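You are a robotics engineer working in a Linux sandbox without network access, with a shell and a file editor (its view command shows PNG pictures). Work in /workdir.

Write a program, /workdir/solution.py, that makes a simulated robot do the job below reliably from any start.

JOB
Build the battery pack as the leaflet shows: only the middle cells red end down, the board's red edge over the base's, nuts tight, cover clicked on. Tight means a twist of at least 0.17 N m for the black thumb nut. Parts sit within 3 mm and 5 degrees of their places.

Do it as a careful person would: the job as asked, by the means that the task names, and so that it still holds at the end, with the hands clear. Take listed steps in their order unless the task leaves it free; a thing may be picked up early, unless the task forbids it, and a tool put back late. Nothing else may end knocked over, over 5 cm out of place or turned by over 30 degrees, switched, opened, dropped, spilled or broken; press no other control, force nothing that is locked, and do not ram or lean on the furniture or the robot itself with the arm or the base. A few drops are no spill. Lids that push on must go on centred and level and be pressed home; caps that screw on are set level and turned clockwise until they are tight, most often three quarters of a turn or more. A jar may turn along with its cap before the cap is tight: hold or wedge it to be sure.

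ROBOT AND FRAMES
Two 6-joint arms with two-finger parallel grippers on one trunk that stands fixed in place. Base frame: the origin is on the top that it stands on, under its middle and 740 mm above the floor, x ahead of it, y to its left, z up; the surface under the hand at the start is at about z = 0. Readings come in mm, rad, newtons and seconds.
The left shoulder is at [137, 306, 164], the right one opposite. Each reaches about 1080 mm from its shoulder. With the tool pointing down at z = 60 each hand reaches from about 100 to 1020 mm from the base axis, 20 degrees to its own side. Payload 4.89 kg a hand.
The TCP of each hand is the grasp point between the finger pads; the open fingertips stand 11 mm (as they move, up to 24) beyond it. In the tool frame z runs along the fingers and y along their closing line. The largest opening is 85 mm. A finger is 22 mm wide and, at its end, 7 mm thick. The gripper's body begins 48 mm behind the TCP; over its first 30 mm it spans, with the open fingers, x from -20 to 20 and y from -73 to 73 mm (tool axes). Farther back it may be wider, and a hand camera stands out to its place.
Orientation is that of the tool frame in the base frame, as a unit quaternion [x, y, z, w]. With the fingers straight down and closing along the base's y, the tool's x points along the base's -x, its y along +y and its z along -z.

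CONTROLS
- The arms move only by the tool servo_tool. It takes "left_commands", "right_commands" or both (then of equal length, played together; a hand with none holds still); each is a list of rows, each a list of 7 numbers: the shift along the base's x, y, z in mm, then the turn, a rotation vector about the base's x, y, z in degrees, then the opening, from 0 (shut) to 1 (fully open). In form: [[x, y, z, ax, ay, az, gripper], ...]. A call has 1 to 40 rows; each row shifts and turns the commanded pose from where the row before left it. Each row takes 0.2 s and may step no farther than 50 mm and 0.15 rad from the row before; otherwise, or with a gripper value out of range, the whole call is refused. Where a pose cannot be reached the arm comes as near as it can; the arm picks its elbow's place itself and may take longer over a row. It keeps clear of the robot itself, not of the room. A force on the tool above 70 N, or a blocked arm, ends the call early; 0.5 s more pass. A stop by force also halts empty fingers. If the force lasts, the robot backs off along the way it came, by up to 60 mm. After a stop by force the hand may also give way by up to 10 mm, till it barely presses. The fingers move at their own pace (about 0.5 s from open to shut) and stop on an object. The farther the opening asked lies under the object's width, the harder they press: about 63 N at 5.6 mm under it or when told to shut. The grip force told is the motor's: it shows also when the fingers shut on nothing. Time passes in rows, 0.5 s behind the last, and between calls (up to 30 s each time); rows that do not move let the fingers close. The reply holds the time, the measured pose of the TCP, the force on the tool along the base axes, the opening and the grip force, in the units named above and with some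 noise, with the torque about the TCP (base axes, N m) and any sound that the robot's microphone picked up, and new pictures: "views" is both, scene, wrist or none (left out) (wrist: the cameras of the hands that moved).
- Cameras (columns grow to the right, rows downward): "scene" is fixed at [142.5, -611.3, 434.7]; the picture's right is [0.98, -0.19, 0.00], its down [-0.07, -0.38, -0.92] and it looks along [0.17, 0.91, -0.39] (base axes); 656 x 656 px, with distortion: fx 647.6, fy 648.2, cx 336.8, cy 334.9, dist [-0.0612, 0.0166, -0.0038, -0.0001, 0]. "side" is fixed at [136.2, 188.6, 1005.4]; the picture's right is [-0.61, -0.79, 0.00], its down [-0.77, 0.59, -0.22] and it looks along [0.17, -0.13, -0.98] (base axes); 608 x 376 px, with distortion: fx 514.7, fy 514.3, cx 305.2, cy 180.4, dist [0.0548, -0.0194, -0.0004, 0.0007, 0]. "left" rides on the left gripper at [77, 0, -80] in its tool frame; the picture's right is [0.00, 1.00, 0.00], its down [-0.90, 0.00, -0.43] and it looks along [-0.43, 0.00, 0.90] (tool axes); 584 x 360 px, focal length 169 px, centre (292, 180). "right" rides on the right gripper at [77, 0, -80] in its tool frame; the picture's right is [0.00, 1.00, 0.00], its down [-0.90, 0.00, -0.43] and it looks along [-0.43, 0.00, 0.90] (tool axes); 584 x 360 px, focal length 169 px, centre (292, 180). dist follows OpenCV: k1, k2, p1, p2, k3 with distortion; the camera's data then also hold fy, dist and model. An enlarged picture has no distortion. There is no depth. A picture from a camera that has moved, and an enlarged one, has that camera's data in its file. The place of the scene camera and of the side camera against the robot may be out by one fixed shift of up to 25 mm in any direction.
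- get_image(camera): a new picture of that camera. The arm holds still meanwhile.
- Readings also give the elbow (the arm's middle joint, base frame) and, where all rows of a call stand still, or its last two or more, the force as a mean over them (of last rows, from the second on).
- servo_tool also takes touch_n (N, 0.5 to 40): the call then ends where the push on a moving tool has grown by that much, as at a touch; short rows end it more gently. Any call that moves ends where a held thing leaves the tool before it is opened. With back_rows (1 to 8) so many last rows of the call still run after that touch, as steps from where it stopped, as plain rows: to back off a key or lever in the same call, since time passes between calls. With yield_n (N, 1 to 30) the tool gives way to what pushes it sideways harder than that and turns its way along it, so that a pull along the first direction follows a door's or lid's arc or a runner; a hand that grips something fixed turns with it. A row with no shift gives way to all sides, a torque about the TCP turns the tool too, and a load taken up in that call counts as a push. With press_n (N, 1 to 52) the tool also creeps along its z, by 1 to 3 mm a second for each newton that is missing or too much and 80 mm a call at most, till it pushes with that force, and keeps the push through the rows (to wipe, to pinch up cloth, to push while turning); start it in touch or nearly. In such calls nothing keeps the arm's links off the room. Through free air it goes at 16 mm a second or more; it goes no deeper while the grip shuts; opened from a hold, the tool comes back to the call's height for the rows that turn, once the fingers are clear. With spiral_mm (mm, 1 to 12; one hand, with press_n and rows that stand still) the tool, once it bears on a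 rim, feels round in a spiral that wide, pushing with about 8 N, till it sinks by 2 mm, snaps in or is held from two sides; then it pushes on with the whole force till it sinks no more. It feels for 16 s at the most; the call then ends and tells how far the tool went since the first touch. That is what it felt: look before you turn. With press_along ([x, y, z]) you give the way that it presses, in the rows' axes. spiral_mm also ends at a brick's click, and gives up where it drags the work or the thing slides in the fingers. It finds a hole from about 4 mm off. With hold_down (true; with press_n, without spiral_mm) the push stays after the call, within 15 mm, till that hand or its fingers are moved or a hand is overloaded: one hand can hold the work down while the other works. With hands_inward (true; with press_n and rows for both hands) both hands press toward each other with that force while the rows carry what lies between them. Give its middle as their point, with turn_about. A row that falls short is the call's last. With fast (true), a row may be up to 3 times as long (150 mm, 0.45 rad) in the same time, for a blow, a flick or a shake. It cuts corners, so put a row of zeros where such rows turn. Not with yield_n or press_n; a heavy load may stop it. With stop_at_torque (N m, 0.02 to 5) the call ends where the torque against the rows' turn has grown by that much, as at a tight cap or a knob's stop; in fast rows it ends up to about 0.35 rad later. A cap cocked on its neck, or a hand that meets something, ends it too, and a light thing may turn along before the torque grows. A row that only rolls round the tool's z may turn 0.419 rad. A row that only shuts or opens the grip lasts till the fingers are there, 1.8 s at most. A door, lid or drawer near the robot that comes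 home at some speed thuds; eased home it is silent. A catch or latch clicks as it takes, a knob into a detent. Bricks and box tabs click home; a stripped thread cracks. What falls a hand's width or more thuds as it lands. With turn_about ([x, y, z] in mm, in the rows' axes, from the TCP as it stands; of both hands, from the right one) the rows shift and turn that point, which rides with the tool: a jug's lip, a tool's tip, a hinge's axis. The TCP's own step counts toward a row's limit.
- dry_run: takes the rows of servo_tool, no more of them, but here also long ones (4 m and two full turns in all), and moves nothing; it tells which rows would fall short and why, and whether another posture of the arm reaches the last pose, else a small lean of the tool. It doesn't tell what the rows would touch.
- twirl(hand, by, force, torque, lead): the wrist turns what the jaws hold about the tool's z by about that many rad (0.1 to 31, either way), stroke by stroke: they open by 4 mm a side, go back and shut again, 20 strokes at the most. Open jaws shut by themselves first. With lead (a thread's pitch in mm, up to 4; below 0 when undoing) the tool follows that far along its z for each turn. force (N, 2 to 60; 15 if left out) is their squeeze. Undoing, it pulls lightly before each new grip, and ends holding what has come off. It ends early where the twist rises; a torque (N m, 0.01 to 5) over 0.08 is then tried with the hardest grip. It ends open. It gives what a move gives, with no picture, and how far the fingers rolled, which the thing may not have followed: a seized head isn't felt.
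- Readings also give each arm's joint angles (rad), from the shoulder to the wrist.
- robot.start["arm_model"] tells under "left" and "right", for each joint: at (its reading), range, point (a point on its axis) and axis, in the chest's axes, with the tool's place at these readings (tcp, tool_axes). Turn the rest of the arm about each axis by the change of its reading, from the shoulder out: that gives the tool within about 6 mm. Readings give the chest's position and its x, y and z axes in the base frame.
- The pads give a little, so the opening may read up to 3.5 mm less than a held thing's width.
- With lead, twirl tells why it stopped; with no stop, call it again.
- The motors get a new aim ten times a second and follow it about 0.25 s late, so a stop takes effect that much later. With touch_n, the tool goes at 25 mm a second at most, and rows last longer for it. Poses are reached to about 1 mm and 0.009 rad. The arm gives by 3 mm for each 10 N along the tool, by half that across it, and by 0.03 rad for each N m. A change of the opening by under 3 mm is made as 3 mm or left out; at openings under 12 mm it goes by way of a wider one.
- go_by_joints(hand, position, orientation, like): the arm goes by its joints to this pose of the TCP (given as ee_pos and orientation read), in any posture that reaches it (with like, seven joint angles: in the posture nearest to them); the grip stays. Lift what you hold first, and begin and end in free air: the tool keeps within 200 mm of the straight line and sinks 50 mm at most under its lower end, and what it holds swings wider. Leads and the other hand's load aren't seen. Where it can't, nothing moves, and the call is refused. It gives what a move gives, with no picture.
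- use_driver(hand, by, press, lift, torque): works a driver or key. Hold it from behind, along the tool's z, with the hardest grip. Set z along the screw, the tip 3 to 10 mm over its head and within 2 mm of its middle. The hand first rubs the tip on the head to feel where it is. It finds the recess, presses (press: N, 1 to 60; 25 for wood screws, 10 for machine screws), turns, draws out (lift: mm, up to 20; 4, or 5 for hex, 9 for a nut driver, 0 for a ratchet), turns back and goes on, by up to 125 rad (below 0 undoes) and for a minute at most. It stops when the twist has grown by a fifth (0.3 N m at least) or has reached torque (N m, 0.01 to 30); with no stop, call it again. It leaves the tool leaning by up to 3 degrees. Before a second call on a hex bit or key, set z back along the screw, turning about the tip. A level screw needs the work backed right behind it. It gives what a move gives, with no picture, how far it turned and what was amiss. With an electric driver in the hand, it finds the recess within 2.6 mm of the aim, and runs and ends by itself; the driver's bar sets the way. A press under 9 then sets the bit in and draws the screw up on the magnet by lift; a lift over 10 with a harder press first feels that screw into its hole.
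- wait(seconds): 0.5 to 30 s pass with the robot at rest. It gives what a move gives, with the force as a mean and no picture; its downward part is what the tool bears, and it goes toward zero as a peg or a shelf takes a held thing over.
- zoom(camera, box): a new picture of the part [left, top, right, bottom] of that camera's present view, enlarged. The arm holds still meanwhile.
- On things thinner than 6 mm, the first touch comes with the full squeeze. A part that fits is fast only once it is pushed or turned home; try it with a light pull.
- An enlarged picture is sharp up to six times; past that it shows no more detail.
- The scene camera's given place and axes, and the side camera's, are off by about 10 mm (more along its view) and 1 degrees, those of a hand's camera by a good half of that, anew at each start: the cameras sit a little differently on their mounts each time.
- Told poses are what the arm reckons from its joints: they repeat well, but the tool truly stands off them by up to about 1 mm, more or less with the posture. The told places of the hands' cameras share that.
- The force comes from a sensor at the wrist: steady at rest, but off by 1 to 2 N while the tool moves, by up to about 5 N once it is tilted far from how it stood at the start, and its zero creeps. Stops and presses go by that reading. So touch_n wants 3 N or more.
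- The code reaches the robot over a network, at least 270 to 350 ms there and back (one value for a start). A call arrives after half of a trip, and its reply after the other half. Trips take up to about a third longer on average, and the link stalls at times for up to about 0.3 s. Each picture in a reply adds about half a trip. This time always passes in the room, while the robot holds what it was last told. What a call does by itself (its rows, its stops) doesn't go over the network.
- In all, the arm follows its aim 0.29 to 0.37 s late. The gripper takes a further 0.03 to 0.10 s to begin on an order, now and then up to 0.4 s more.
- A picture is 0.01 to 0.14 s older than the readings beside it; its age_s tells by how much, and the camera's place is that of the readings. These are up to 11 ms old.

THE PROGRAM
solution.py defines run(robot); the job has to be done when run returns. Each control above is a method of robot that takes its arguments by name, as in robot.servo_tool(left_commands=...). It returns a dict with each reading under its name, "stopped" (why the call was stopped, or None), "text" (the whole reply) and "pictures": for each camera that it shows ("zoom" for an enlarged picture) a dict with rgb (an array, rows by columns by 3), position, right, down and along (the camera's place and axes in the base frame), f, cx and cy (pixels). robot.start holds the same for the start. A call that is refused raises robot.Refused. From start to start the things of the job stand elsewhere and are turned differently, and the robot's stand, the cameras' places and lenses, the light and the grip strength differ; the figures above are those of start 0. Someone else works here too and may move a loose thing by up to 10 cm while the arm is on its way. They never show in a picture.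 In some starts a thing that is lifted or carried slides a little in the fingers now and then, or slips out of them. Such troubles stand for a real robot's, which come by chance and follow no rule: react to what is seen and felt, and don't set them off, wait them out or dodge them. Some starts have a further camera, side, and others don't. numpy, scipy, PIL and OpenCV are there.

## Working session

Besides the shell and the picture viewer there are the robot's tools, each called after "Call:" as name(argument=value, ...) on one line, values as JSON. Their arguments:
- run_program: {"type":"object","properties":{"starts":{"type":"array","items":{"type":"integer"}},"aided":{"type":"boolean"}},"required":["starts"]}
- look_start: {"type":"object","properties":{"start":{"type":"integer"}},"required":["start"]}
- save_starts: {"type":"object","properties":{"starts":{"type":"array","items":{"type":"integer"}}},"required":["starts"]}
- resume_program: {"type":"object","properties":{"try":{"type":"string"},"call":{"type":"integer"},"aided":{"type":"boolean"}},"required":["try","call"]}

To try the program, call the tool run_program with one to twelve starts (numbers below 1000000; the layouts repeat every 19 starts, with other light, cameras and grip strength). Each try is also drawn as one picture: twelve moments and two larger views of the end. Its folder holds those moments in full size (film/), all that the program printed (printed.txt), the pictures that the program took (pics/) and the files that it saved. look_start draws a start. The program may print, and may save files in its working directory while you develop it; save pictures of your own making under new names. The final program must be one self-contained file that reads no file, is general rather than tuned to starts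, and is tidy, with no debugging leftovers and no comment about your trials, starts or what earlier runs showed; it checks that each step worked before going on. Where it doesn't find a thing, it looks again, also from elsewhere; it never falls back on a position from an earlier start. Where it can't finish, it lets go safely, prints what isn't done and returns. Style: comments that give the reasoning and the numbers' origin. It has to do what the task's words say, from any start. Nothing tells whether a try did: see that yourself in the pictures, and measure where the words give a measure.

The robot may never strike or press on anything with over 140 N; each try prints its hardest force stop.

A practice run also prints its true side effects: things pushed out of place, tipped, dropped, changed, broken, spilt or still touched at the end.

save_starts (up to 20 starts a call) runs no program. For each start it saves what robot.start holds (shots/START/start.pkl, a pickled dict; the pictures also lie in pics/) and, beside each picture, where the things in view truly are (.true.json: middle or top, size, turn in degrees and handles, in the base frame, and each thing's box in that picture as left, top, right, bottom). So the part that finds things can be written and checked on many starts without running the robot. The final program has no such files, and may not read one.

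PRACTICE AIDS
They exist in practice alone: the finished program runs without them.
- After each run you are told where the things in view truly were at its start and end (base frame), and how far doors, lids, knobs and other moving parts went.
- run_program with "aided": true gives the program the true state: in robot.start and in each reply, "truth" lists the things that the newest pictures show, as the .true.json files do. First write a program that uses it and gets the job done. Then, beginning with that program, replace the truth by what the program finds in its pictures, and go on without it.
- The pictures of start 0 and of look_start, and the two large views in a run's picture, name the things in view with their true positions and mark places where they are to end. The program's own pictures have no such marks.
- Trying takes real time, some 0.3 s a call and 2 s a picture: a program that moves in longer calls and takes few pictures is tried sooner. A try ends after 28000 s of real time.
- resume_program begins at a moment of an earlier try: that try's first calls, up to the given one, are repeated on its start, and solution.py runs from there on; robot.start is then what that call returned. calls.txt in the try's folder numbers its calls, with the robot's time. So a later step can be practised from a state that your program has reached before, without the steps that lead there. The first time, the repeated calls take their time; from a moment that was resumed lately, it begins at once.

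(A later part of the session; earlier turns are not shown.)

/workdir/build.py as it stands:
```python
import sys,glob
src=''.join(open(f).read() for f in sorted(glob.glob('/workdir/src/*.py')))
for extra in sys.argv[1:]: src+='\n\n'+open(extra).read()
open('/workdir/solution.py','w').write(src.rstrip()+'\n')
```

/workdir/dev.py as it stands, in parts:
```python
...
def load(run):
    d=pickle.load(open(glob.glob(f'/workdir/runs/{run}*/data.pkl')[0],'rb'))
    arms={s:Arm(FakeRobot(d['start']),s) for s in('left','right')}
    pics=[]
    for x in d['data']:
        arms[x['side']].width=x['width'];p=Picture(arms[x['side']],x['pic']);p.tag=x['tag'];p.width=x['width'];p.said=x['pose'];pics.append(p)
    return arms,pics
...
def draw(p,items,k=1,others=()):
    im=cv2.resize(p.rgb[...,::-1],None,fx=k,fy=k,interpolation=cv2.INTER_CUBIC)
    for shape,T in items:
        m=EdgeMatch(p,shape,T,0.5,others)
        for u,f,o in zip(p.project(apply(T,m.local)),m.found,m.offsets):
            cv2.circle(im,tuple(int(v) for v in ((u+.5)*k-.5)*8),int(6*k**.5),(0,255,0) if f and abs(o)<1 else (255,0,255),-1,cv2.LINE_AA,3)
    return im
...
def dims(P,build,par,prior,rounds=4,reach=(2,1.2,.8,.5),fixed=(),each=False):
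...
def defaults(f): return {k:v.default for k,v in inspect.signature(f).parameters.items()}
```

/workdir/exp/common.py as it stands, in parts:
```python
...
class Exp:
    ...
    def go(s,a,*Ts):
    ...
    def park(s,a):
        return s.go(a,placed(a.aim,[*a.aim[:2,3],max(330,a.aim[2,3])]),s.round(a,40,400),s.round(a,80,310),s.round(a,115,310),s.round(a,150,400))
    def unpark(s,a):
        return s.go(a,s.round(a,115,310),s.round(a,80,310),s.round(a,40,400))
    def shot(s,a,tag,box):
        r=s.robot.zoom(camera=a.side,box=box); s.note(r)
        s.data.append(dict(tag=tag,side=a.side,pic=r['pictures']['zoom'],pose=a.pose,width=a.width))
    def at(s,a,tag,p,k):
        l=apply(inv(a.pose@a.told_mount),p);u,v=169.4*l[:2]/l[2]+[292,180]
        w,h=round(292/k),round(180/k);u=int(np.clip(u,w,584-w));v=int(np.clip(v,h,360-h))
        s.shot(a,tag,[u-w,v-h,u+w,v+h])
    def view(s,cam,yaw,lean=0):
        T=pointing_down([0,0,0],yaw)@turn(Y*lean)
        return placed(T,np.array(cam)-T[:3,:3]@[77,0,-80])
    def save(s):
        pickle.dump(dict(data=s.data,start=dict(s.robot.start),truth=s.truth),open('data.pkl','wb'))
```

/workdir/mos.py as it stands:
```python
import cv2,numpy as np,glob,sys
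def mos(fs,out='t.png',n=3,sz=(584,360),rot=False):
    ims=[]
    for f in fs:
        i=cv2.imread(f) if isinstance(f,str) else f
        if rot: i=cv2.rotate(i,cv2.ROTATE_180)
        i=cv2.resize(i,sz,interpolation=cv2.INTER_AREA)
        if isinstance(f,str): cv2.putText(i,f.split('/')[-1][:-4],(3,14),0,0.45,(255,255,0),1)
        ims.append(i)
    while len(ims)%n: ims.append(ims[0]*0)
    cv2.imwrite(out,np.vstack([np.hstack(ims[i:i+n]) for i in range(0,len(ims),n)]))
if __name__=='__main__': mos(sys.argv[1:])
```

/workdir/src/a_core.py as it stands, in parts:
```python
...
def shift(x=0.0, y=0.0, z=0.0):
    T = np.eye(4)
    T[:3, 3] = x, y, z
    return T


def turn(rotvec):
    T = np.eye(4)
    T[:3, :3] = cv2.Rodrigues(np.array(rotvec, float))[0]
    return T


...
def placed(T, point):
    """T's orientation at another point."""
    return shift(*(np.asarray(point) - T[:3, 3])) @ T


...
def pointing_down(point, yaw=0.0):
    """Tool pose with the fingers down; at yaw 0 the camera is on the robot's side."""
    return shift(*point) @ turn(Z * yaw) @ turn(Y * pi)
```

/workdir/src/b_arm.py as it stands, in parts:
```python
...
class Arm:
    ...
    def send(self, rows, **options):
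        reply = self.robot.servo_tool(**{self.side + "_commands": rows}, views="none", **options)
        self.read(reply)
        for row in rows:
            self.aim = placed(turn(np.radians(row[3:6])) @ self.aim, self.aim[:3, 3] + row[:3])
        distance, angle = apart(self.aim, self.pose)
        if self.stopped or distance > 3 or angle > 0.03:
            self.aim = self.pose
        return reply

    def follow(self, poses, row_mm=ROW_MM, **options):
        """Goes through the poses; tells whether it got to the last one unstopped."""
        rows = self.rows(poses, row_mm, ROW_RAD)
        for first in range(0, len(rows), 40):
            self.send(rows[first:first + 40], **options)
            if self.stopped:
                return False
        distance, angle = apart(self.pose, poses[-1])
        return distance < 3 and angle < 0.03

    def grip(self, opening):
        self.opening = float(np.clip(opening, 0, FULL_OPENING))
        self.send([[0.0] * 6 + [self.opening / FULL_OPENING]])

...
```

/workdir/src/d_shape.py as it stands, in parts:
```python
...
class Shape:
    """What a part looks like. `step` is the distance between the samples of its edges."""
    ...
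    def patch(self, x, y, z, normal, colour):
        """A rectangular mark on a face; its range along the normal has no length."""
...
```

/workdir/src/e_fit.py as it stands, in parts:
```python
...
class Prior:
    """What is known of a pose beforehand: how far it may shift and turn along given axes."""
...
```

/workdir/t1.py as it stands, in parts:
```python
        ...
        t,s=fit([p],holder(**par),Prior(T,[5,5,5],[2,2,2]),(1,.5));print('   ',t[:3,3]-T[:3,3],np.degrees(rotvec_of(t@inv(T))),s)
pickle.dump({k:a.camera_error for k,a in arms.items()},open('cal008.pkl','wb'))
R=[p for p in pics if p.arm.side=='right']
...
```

View /workdir/t.png

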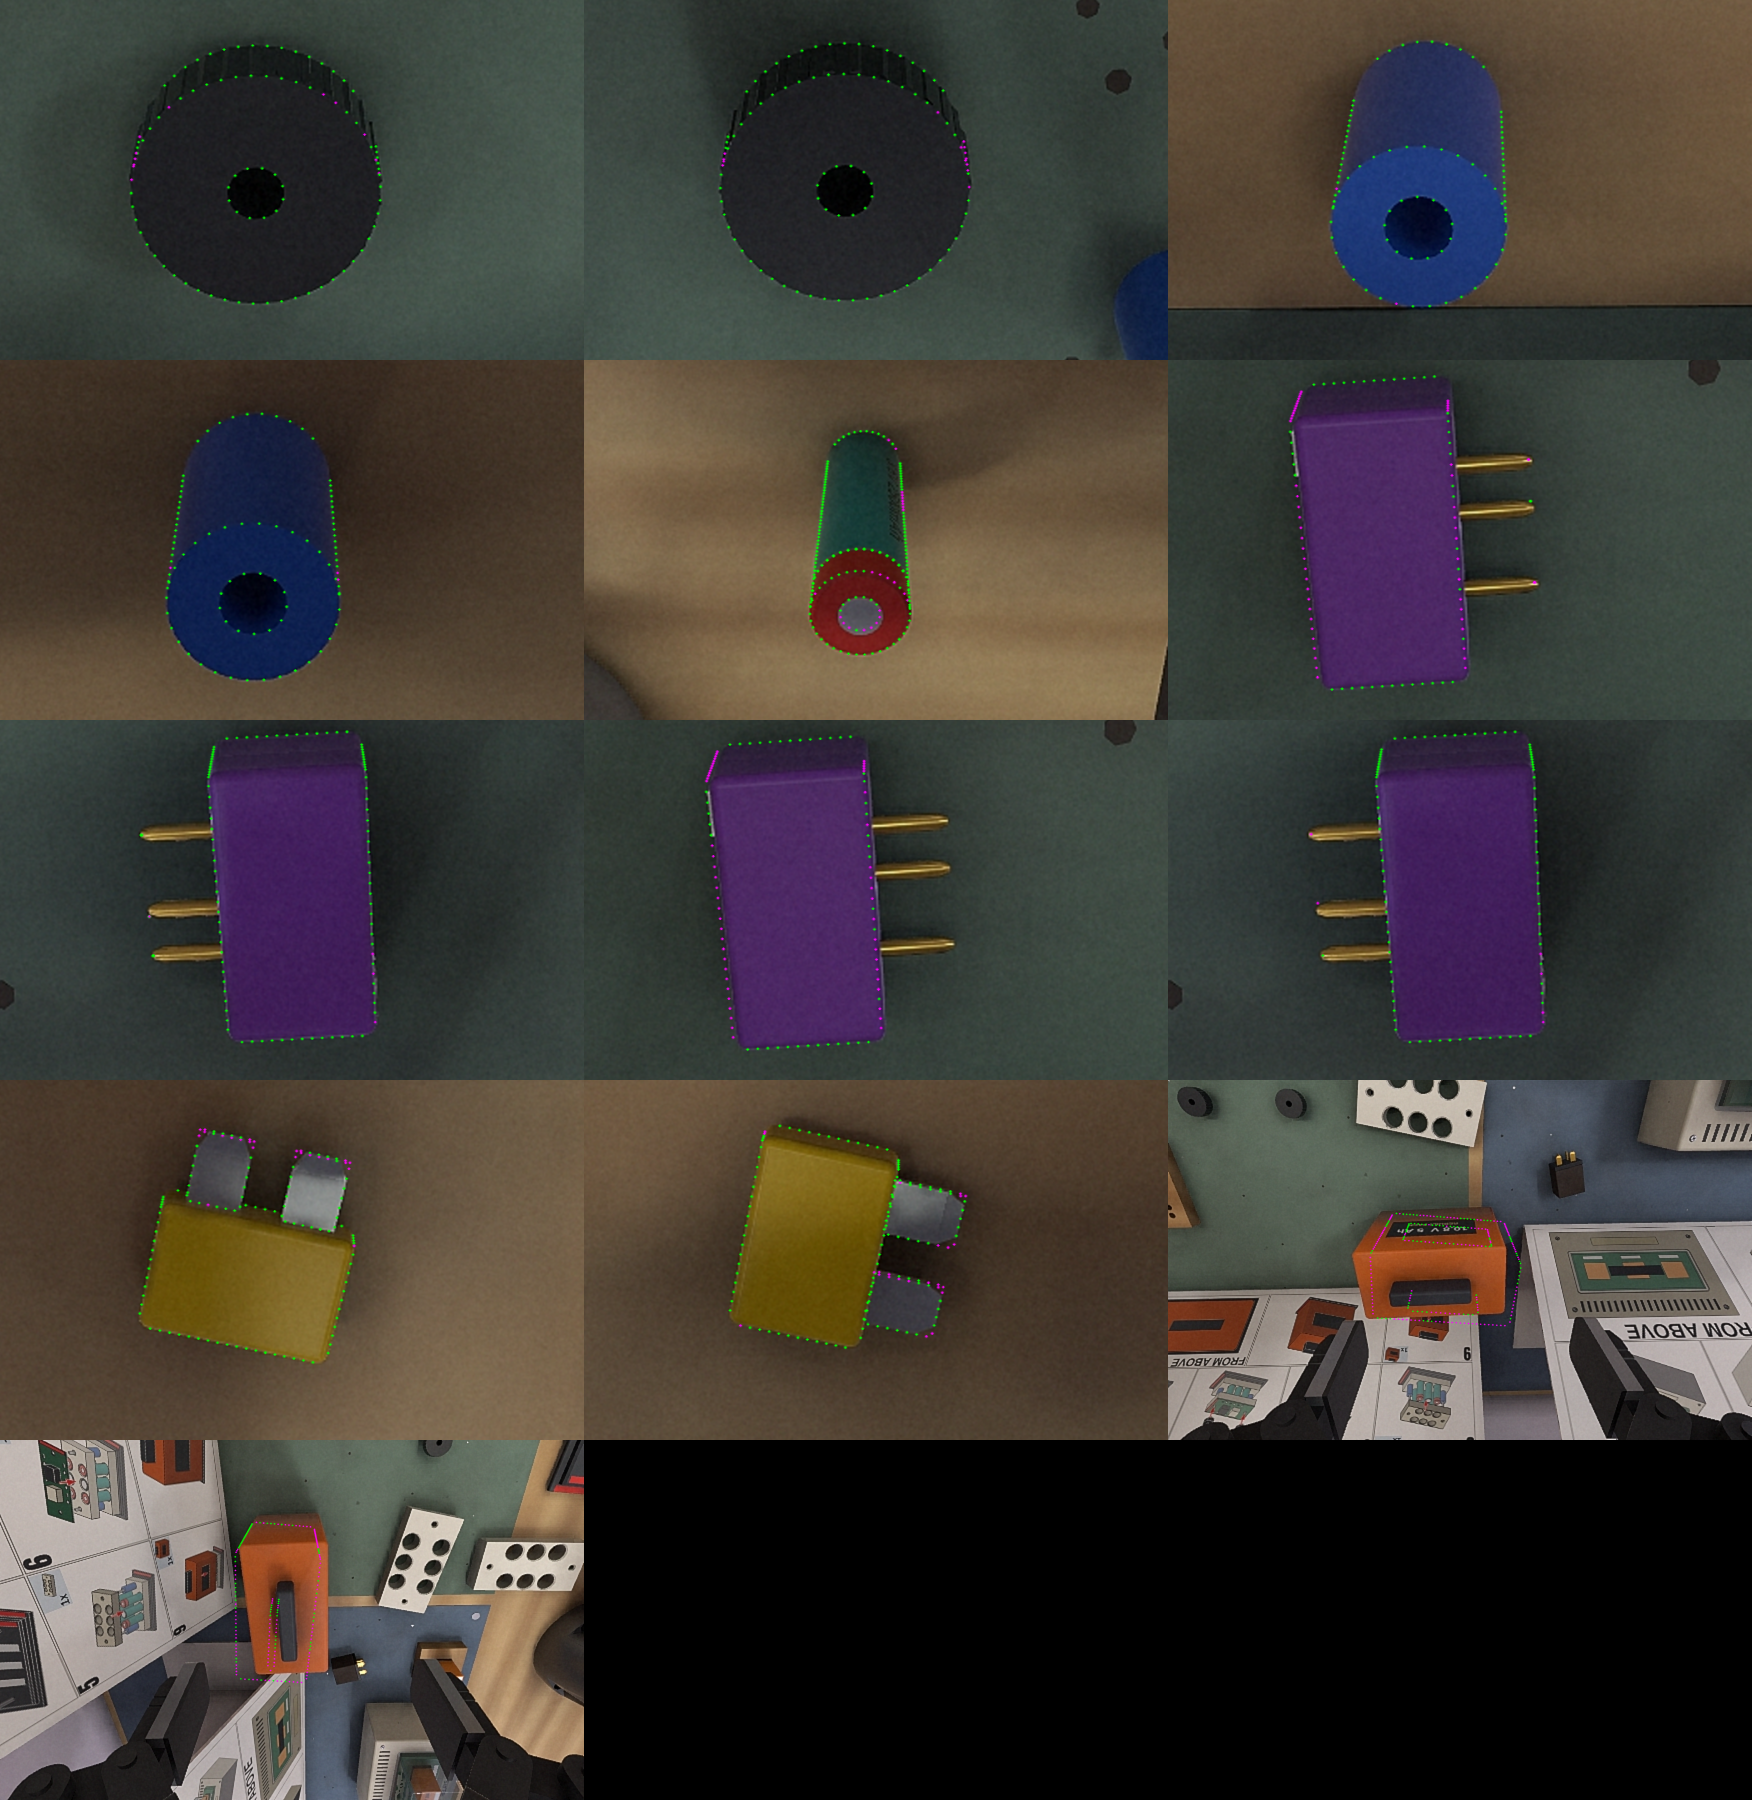

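```bash
cd /workdir && cat > t2.py <<'E'
from dev import *
arms,pics=load('008')
for k,v in pickle.load(open('cal008.pkl','rb')).items(): arms[k].camera_error=v
a=arms['left']
# fix the left camera's yaw on the base
a.camera_error=a.camera_error@inv(a.told_mount@a.camera_error)@shift(77,0,-80)@turn(Z*radians(.82))@shift(-77,0,80)@(a.told_mount@a.camera_error)
def cover(L=65,W=35,h=111,l=30,w=7,H=131,ro=3,r2=2,a=40,z0=35,z1=75):
    s=Shape(4).box((-L,L),(-W,W),(0,h),'orange',ro).box((-l,l),(-w,w),(h-3,H),'black',r2)
    return s.patch((-a,a),(-W,-W),(z0,z1),-Y,'black')
P=[p for p in pics if p.tag=='cover'];par=defaults(cover)
R=[fit(P,cover(),Prior(T,[10,10,.01],[.1,.1,5]),(6,4,3,2,1)) for T in [shift(465+dx,305+dy,0)@turn(Z*radians(a)) for a in(-90,-86) for dx in(-8,0,8) for dy in(-8,0,8)]]
T=max(R,key=lambda r:r[1])[0]
par,T=dims(P,cover,par,Prior(T,[3,3,.01],[.1,.1,3]),reach=(4,3,3,2,1,1,.7),each=True)
mos([draw(p,[(cover(**par),T)],3)[200:900,400:1450] for p in P],n=2,sz=(900,600))
E
time python t2.py; grep -l -i cover shots/*/pics/*.true.json | head; python -c "
import json,glob
for f in sorted(glob.glob('/workdir/shots/*/pics/*.true.json')):
    t=json.load(open(f));t=t['things'] if isinstance(t,dict) else t
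    for x in t:
        if 'cover' in x['name']: print(f,x)
" | cut -c1-400 | head
```

```text
{'L': 64.72, 'W': 34.84, 'h': 111.46, 'l': 34.2, 'w': 7.11, 'H': 133.04, 'ro': 3.39, 'r2': 5.38, 'a': 41.86, 'z0': 41.0, 'z1': 79.91} T [464.86 302.56  -0.  ] [ -0.06  -0.04 -87.57] score 0.79
shots/18/pics/000_left.true.json
shots/18/pics/000_right.true.json
shots/18/pics/000_scene.true.json
shots/18/pics/000_side.true.json
/workdir/shots/18/pics/000_left.true.json {'name': 'orange pack cover', 'centre': [463.0, 248.0, 66.0], 'size': [130.0, 70.0, 131.0], 'yaw': -87.0, 'tilt': 0, 'foot_top_z': [0.0, 131.0], 'box': [274, 92, 347, 136]}
/workdir/shots/18/pics/000_right.true.json {'name': 'orange pack cover', 'centre': [463.0, 248.0, 66.0], 'size': [130.0, 70.0, 131.0], 'yaw': -87.0, 'tilt': 0, 'foot_top_z': [0.0, 131.0], 'box': [471, 97, 584, 142]}
/workdir/shots/18/pics/000_scene.true.json {'name': 'orange pack cover', 'centre': [463.0, 248.0, 66.0], 'size': [130.0, 70.0, 131.0], 'yaw': -87.0, 'tilt': 0, 'foot_top_z': [0.0, 131.0], 'box': [128, 358, 219, 479]}
/workdir/shots/18/pics/000_side.true.json {'name': 'orange pack cover', 'centre': [463.0, 248.0, 66.0], 'size': [130.0, 70.0, 131.0], 'yaw': -87.0, 'tilt': 0, 'foot_top_z': [0.0, 131.0], 'box': [204, 204, 239, 261]}
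real	0m8.405s
user	0m8.479s
sys	0m0.144s
```

View /workdir/t.png

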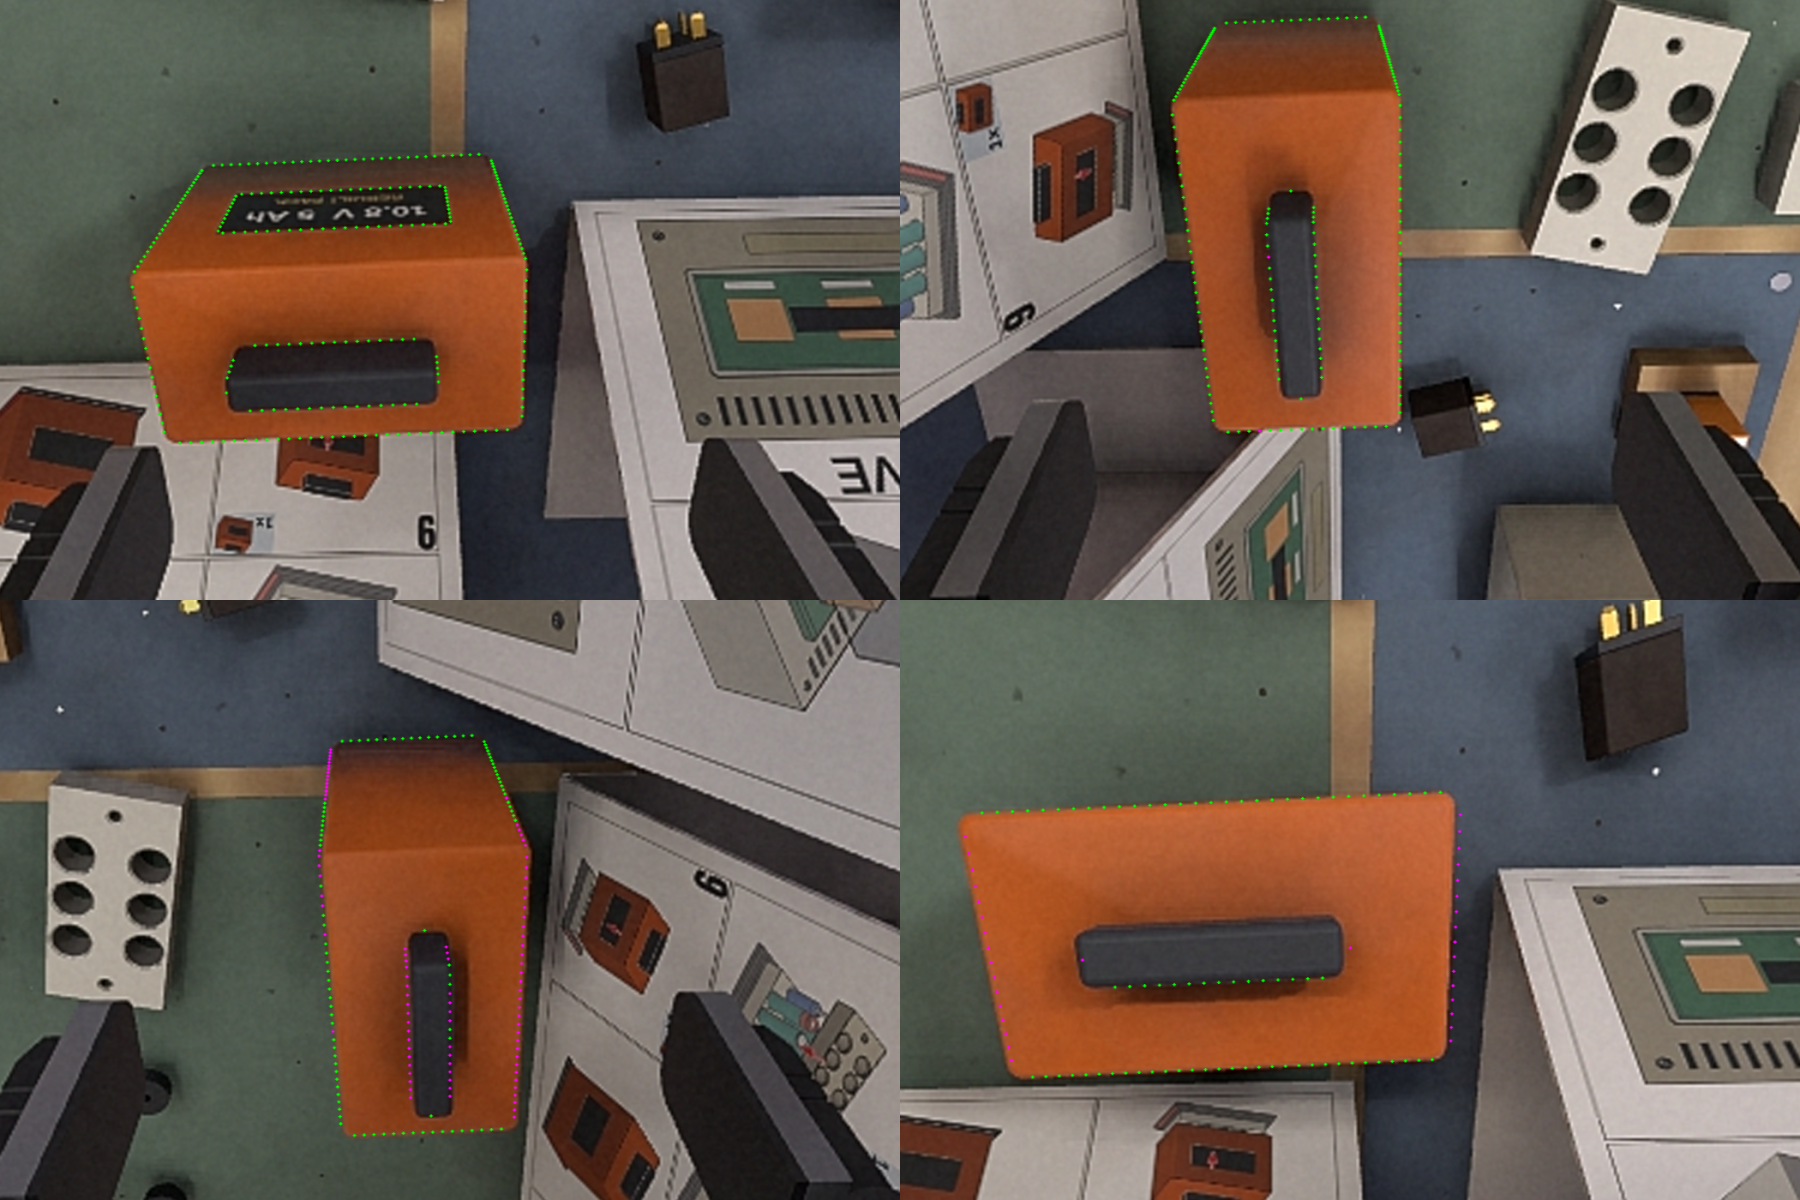

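```bash
cd /workdir
cat > exp/collect.py <<'E'
def run(robot):
    e=Exp(robot);L,R=e.arms['left'],e.arms['right']
    def fingers(a):
        for w in(12,45,85):
            a.grip(w);a.send([[0.]*6+[w/85]]*2)
            for c in ((292,) if w==12 else (292-w-5,292+w+5)): e.shot(a,'finger',[c-97,185,c+97,305])
    def calib(a):
        b=[x for x in e.truth.values() if 'base' in x['name'] and 'pack' in x['name']] or [x for x in e.truth.values() if 'base' in x['name']]
        p=b[-1]['centre'];print(b[-1])
        for y,off,lat,h in((0,50,70,250),(0,50,-70,250),(0,0,0,230),(90,50,60,270),(90,70,-60,230),(170,50,60,250),(170,50,-60,290),(-90,50,60,250),(-90,30,-60,230)):
            y=radians(y)*-a.sign
            T=e.view([p[0]-off*cos(y)-lat*sin(y),p[1]-off*sin(y)+lat*cos(y),h],y)
            if e.go(a,placed(a.aim,[*a.aim[:2,3],200]),placed(T,[*T[:2,3],200]),T): e.at(a,'base',[p[0],p[1],25],2.6)
        e.go(a,placed(a.aim,[*a.aim[:2,3],260]),pointing_down([350,a.sign*60,260]))
    fingers(L);print(e.park(L));fingers(R)
    loop=[(400,y) for y in(-240,-80,80,240,380)]+[(220,y) for y in(380,240,80,-80,-240)]
    for yaw in(0,pi*.999):
        for x,y in loop:
            if e.go(R,pointing_down([x,y,260],yaw)): e.shot(R,'survey',[110,0,475,225])
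    calib(R)
    print(e.park(R),e.unpark(L));e.go(L,pointing_down([350,60,260]));calib(L)
    e.save()
E
sed -i 's/if self.stopped or distance > 3 or angle > 0.03:/if self.stopped or distance > 6 or angle > 0.05:/; s/return distance < 3 and angle < 0.03/return distance < 6 and angle < 0.05/' src/b_arm.py
python build.py exp/common.py exp/collect.py; python -c "
import pickle;d=pickle.load(open('runs/008_start2/data.pkl','rb'));print(sorted(set(k[0] for k in d['truth'])));print(d['start']['arm_model']['right'])"; nproc
```

```text
['battery pack base', 'black thumb nut', 'blue spacer', 'cell holder', 'green contact board', 'purple balance module', 'teal cell', 'yellow blade fuse']
{'at': [0.34453, 0.19094, 0.0, 1.48772, 1.6797, 1.56975, 0.34453], 'range': [[-2.96706, 2.96706], [-1.65806, 1.95477], [0.0, 0.0], [0.03491, 2.86234], [-1.15192, 4.76475], [-2.96706, 2.96706], [-3.05433, 3.05433]], 'point': [[60.0, -420.0, 0.0], [13.4, -290.1, 0.0], [13.4, -290.1, 0.0], [133.5, -386.2, 417.3], [500.3, -254.5, 375.1], [457.4, -135.0, 375.1], [551.6, -101.1, 275.2]], 'axis': [[0.0, 0.0, 1.0], [-0.3378, 0.9412, 0.0], [0.0, 0.0, 0.0], [-0.3378, 0.9412, 0.0], [0.3378, -0.9412, 0.0], [-0.9412, -0.3378, -0.0011], [0.0007, 0.0013, -1.0]], 'slides': [False, False, False, False, False, False, False], 'tcp': [551.7, -100.9, 133.2], 'tool_axes': [[-1.0, 0.0, -0.0007], [0.0, 1.0, 0.0013], [0.0007, 0.0013, -1.0]]}
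2
```

Call:
run_program(starts=[0,1,5,7], aided=true)

```text
start 0: the program ran to its end; ended at 201 s after 141 calls; force stops 0; side effects: none; picture: runs/009_start0/film.png
truly, at the start (base frame, mm): battery pack base middle [252.0, 118.0, 44.0], turned -84.0 degrees; cell holder middle [342.0, 246.0, 9.0], turned -176.0 degrees; cell holder middle [341.0, 380.0, 9.0], turned 83.0 degrees; teal cell middle [178.0, -38.0, 38.0], turned 82.0 degrees; teal cell middle [184.0, 3.0, 38.0], turned 152.0 degrees; teal cell middle [177.0, -157.0, 32.0], turned -12.0 degrees; teal cell middle [266.0, 12.0, 32.0], turned -156.0 degrees; teal cell middle [217.0, -86.0, 38.0], turned 2.0 degrees; teal cell middle [223.0, -45.0, 38.0], turned 72.0 degrees; blue spacer middle [238.0, 287.0, 15.0], turned 85.0 degrees; blue spacer middle [306.0, -117.0, 15.0], turned 15.0 degrees; green contact board middle [452.0, -39.0, 16.0], turned 176.0 degrees; black thumb nut middle [418.0, 160.0, 8.0], turned 79.0 degrees; black thumb nut middle [478.0, 221.0, 8.0], turned -55.0 degrees; yellow blade fuse middle [346.0, -25.0, 3.0], turned -99.0 degrees; purple balance module middle [145.0, 109.0, 7.0], turned 10.0 degrees
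truly, at the end (base frame, mm): battery pack base middle [252.0, 118.0, 44.0], turned -84.0 degrees; cell holder middle [342.0, 246.0, 9.0], turned -176.0 degrees; cell holder middle [341.0, 380.0, 9.0], turned 83.0 degrees; teal cell middle [178.0, -38.0, 38.0], turned 82.0 degrees; teal cell middle [184.0, 3.0, 38.0], turned 152.0 degrees; teal cell middle [177.0, -157.0, 32.0], turned -12.0 degrees; teal cell middle [266.0, 12.0, 32.0], turned -156.0 degrees; teal cell middle [217.0, -86.0, 38.0], turned 2.0 degrees; teal cell middle [223.0, -45.0, 38.0], turned 72.0 degrees; blue spacer middle [238.0, 287.0, 15.0], turned 85.0 degrees; blue spacer middle [306.0, -117.0, 15.0], turned 15.0 degrees; green contact board middle [452.0, -39.0, 16.0], turned 176.0 degrees; black thumb nut middle [418.0, 160.0, 8.0], turned 79.0 degrees; black thumb nut middle [478.0, 221.0, 8.0], turned -55.0 degrees; yellow blade fuse middle [346.0, -25.0, 3.0], turned -99.0 degrees; purple balance module middle [145.0, 109.0, 7.0], turned 10.0 degrees
True
no ik right [400. 380. 260.]
no ik right [ 400. -240.  260.]
no ik right [400. 380. 260.]
{'name': 'battery pack base', 'centre': [252.0, 118.0, 44.0], 'size': [138.0, 76.0, 89.0], 'yaw': -84.0, 'tilt': 0, 'foot_top_z': [0.0, 89.0]}
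True True
{'name': 'battery pack base', 'centre': [252.0, 118.0, 44.0], 'size': [138.0, 76.0, 89.0], 'yaw': -84.0, 'tilt': 0, 'foot_top_z': [0.0, 89.0]}

start 1: the program ran to its end; ended at 188 s after 141 calls; force stops 0; side effects: none; picture: runs/009_start1/film.png
truly, at the start (base frame, mm): battery pack base middle [219.0, 76.0, 44.0], turned 6.0 degrees; cell holder middle [170.0, 257.0, 9.0], turned -45.0 degrees; cell holder middle [318.0, 299.0, 9.0], turned 110.0 degrees; teal cell middle [277.0, -103.0, 38.0], turned 95.0 degrees; teal cell middle [274.0, -61.0, 38.0], turned 165.0 degrees; teal cell middle [197.0, -175.0, 32.0], turned -78.0 degrees; teal cell middle [319.0, -57.0, 38.0], turned -55.0 degrees; teal cell middle [326.0, -141.0, 38.0], turned 15.0 degrees; teal cell middle [323.0, -99.0, 38.0], turned 85.0 degrees; blue spacer middle [325.0, 103.0, 15.0], turned 171.0 degrees; blue spacer middle [183.0, -129.0, 15.0], turned -26.0 degrees; green contact board middle [430.0, -98.0, 16.0], turned 147.0 degrees; black thumb nut middle [347.0, 161.0, 8.0], turned 119.0 degrees; black thumb nut middle [406.0, 97.0, 8.0], turned 79.0 degrees; yellow blade fuse middle [478.0, 69.0, 3.0], turned -32.0 degrees; purple balance module middle [457.0, 132.0, 7.0], turned -67.0 degrees
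truly, at the end (base frame, mm): battery pack base middle [219.0, 76.0, 44.0], turned 6.0 degrees; cell holder middle [170.0, 257.0, 9.0], turned -45.0 degrees; cell holder middle [318.0, 299.0, 9.0], turned 110.0 degrees; teal cell middle [277.0, -103.0, 38.0], turned 95.0 degrees; teal cell middle [274.0, -61.0, 38.0], turned 165.0 degrees; teal cell middle [197.0, -175.0, 32.0], turned -78.0 degrees; teal cell middle [319.0, -57.0, 38.0], turned -55.0 degrees; teal cell middle [326.0, -141.0, 38.0], turned 15.0 degrees; teal cell middle [323.0, -99.0, 38.0], turned 85.0 degrees; blue spacer middle [325.0, 103.0, 15.0], turned 171.0 degrees; blue spacer middle [183.0, -129.0, 15.0], turned -26.0 degrees; green contact board middle [430.0, -98.0, 16.0], turned 147.0 degrees; black thumb nut middle [347.0, 161.0, 8.0], turned 119.0 degrees; black thumb nut middle [406.0, 97.0, 8.0], turned 79.0 degrees; yellow blade fuse middle [478.0, 69.0, 3.0], turned -32.0 degrees; purple balance module middle [457.0, 132.0, 7.0], turned -67.0 degrees
True
no ik right [400. 380. 260.]
no ik right [ 400. -240.  260.]
no ik right [400. 380. 260.]
{'name': 'battery pack base', 'centre': [219.0, 76.0, 44.0], 'size': [138.0, 76.0, 89.0], 'yaw': 6.0, 'tilt': 0, 'foot_top_z': [0.0, 89.0]}
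True True
{'name': 'battery pack base', 'centre': [219.0, 76.0, 44.0], 'size': [138.0, 76.0, 89.0], 'yaw': 6.0, 'tilt': 0, 'foot_top_z': [0.0, 89.0]}

start 5: the program ran to its end; ended at 176 s after 136 calls; force stops 0; side effects: none; picture: runs/009_start5/film.png
truly, at the start (base frame, mm): battery pack base middle [173.0, 218.0, 44.0], turned 46.0 degrees; cell holder middle [233.0, 414.0, 9.0], turned 65.0 degrees; cell holder middle [363.0, 395.0, 9.0], turned -90.0 degrees; teal cell middle [270.0, 50.0, 38.0], turned 90.0 degrees; teal cell middle [270.0, 92.0, 38.0], turned 160.0 degrees; teal cell middle [188.0, 36.0, 32.0], turned 144.0 degrees; teal cell middle [316.0, 92.0, 38.0], turned -60.0 degrees; teal cell middle [316.0, 8.0, 38.0], turned 10.0 degrees; teal cell middle [316.0, 50.0, 38.0], turned 80.0 degrees; blue spacer middle [308.0, 378.0, 15.0], turned 87.0 degrees; blue spacer middle [363.0, -48.0, 15.0], turned 160.0 degrees; green contact board middle [406.0, 67.0, 21.0], turned -78.0 degrees; black thumb nut middle [307.0, 154.0, 8.0], turned -77.0 degrees; black thumb nut middle [368.0, 243.0, 8.0], turned 67.0 degrees; yellow blade fuse middle [492.0, 133.0, 3.0], turned 17.0 degrees; purple balance module middle [132.0, 89.0, 7.0], turned 80.0 degrees
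truly, at the end (base frame, mm): battery pack base middle [173.0, 218.0, 44.0], turned 46.0 degrees; cell holder middle [233.0, 414.0, 9.0], turned 65.0 degrees; cell holder middle [363.0, 395.0, 9.0], turned -90.0 degrees; teal cell middle [270.0, 50.0, 38.0], turned 90.0 degrees; teal cell middle [270.0, 92.0, 38.0], turned 160.0 degrees; teal cell middle [188.0, 36.0, 32.0], turned 144.0 degrees; teal cell middle [316.0, 92.0, 38.0], turned -60.0 degrees; teal cell middle [316.0, 8.0, 38.0], turned 10.0 degrees; teal cell middle [316.0, 50.0, 38.0], turned 80.0 degrees; blue spacer middle [308.0, 378.0, 15.0], turned 87.0 degrees; blue spacer middle [363.0, -48.0, 15.0], turned 160.0 degrees; green contact board middle [406.0, 67.0, 21.0], turned -78.0 degrees; black thumb nut middle [307.0, 154.0, 8.0], turned -77.0 degrees; black thumb nut middle [368.0, 243.0, 8.0], turned 67.0 degrees; yellow blade fuse middle [492.0, 133.0, 3.0], turned 17.0 degrees; purple balance module middle [132.0, 89.0, 7.0], turned 80.0 degrees
True
no ik right [400. 380. 260.]
no ik right [ 400. -240.  260.]
no ik right [400. 380. 260.]
{'name': 'battery pack base', 'centre': [173.0, 218.0, 44.0], 'size': [138.0, 76.0, 89.0], 'yaw': 46.0, 'tilt': 0, 'foot_top_z': [0.0, 89.0]}
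failed stopped in row 25 (right hand): the arm was blocked; the commanded pose is now the measured one (np.float64(210.73332375228156), np.float64(0.5704295971122737)) ['the right upper arm leant on something, up to 83 N']
False True
{'name': 'battery pack base', 'centre': [173.0, 218.0, 44.0], 'size': [138.0, 76.0, 89.0], 'yaw': 46.0, 'tilt': 0, 'foot_top_z': [0.0, 89.0]}
cannot left [113. 245. 170.]
cannot left [233. 265. 150.]

start 7: the program ran to its end; ended at 202 s after 141 calls; force stops 0; side effects: none; picture: runs/009_start7/film.png
truly, at the start (base frame, mm): battery pack base middle [141.0, 26.0, 44.0], turned -141.0 degrees; cell holder middle [189.0, 277.0, 9.0], turned 175.0 degrees; cell holder middle [277.0, 168.0, 9.0], turned 90.0 degrees; teal cell middle [234.0, -178.0, 38.0], turned 94.0 degrees; teal cell middle [231.0, -136.0, 38.0], turned 164.0 degrees; teal cell middle [237.0, -220.0, 38.0], turned -126.0 degrees; teal cell middle [261.0, -45.0, 32.0], turned 98.0 degrees; teal cell middle [283.0, -216.0, 38.0], turned 14.0 degrees; teal cell middle [280.0, -174.0, 38.0], turned 84.0 degrees; blue spacer middle [123.0, -106.0, 15.0], turned -23.0 degrees; blue spacer middle [268.0, -8.0, 15.0], turned 149.0 degrees; green contact board middle [419.0, -90.0, 14.0], turned 105.0 degrees; black thumb nut middle [339.0, 84.0, 8.0], turned 94.0 degrees; black thumb nut middle [400.0, 97.0, 8.0], turned 175.0 degrees; yellow blade fuse middle [409.0, -264.0, 3.0], turned -101.0 degrees; purple balance module middle [167.0, -214.0, 7.0], turned 88.0 degrees
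truly, at the end (base frame, mm): battery pack base middle [141.0, 26.0, 44.0], turned -141.0 degrees; cell holder middle [189.0, 277.0, 9.0], turned 175.0 degrees; cell holder middle [277.0, 168.0, 9.0], turned 90.0 degrees; teal cell middle [234.0, -178.0, 38.0], turned 94.0 degrees; teal cell middle [231.0, -136.0, 38.0], turned 164.0 degrees; teal cell middle [237.0, -220.0, 38.0], turned -126.0 degrees; teal cell middle [261.0, -45.0, 32.0], turned 98.0 degrees; teal cell middle [283.0, -216.0, 38.0], turned 14.0 degrees; teal cell middle [280.0, -174.0, 38.0], turned 84.0 degrees; blue spacer middle [123.0, -106.0, 15.0], turned -23.0 degrees; blue spacer middle [268.0, -8.0, 15.0], turned 149.0 degrees; green contact board middle [419.0, -90.0, 14.0], turned 105.0 degrees; black thumb nut middle [339.0, 84.0, 8.0], turned 94.0 degrees; black thumb nut middle [400.0, 97.0, 8.0], turned 175.0 degrees; yellow blade fuse middle [409.0, -264.0, 3.0], turned -101.0 degrees; purple balance module middle [167.0, -214.0, 7.0], turned 88.0 degrees
True
no ik right [400. 380. 260.]
no ik right [ 400. -240.  260.]
no ik right [400. 380. 260.]
{'name': 'battery pack base', 'centre': [141.0, 26.0, 44.0], 'size': [138.0, 76.0, 89.0], 'yaw': -141.0, 'tilt': 0, 'foot_top_z': [0.0, 89.0]}
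True True
{'name': 'battery pack base', 'centre': [141.0, 26.0, 44.0], 'size': [138.0, 76.0, 89.0], 'yaw': -141.0, 'tilt': 0, 'foot_top_z': [0.0, 89.0]}
```

```bash
cd /workdir && ls runs/009_start5/film; grep -n -i "block" runs/009_start5/calls.txt | cut -c1-300; python - <<'E'
from mos import mos
import glob
fs=sorted(glob.glob('runs/009_start5/film/*'))
mos(fs[6:12],n=3,sz=(600,450))
E
```

```text
00_0s.png
01_18s.png
02_32s.png
03_48s.png
04_60s.png
05_71s.png
06_87s.png
07_98s.png
08_119s.png
09_149s.png
10_166s.png
11_176s.png
```

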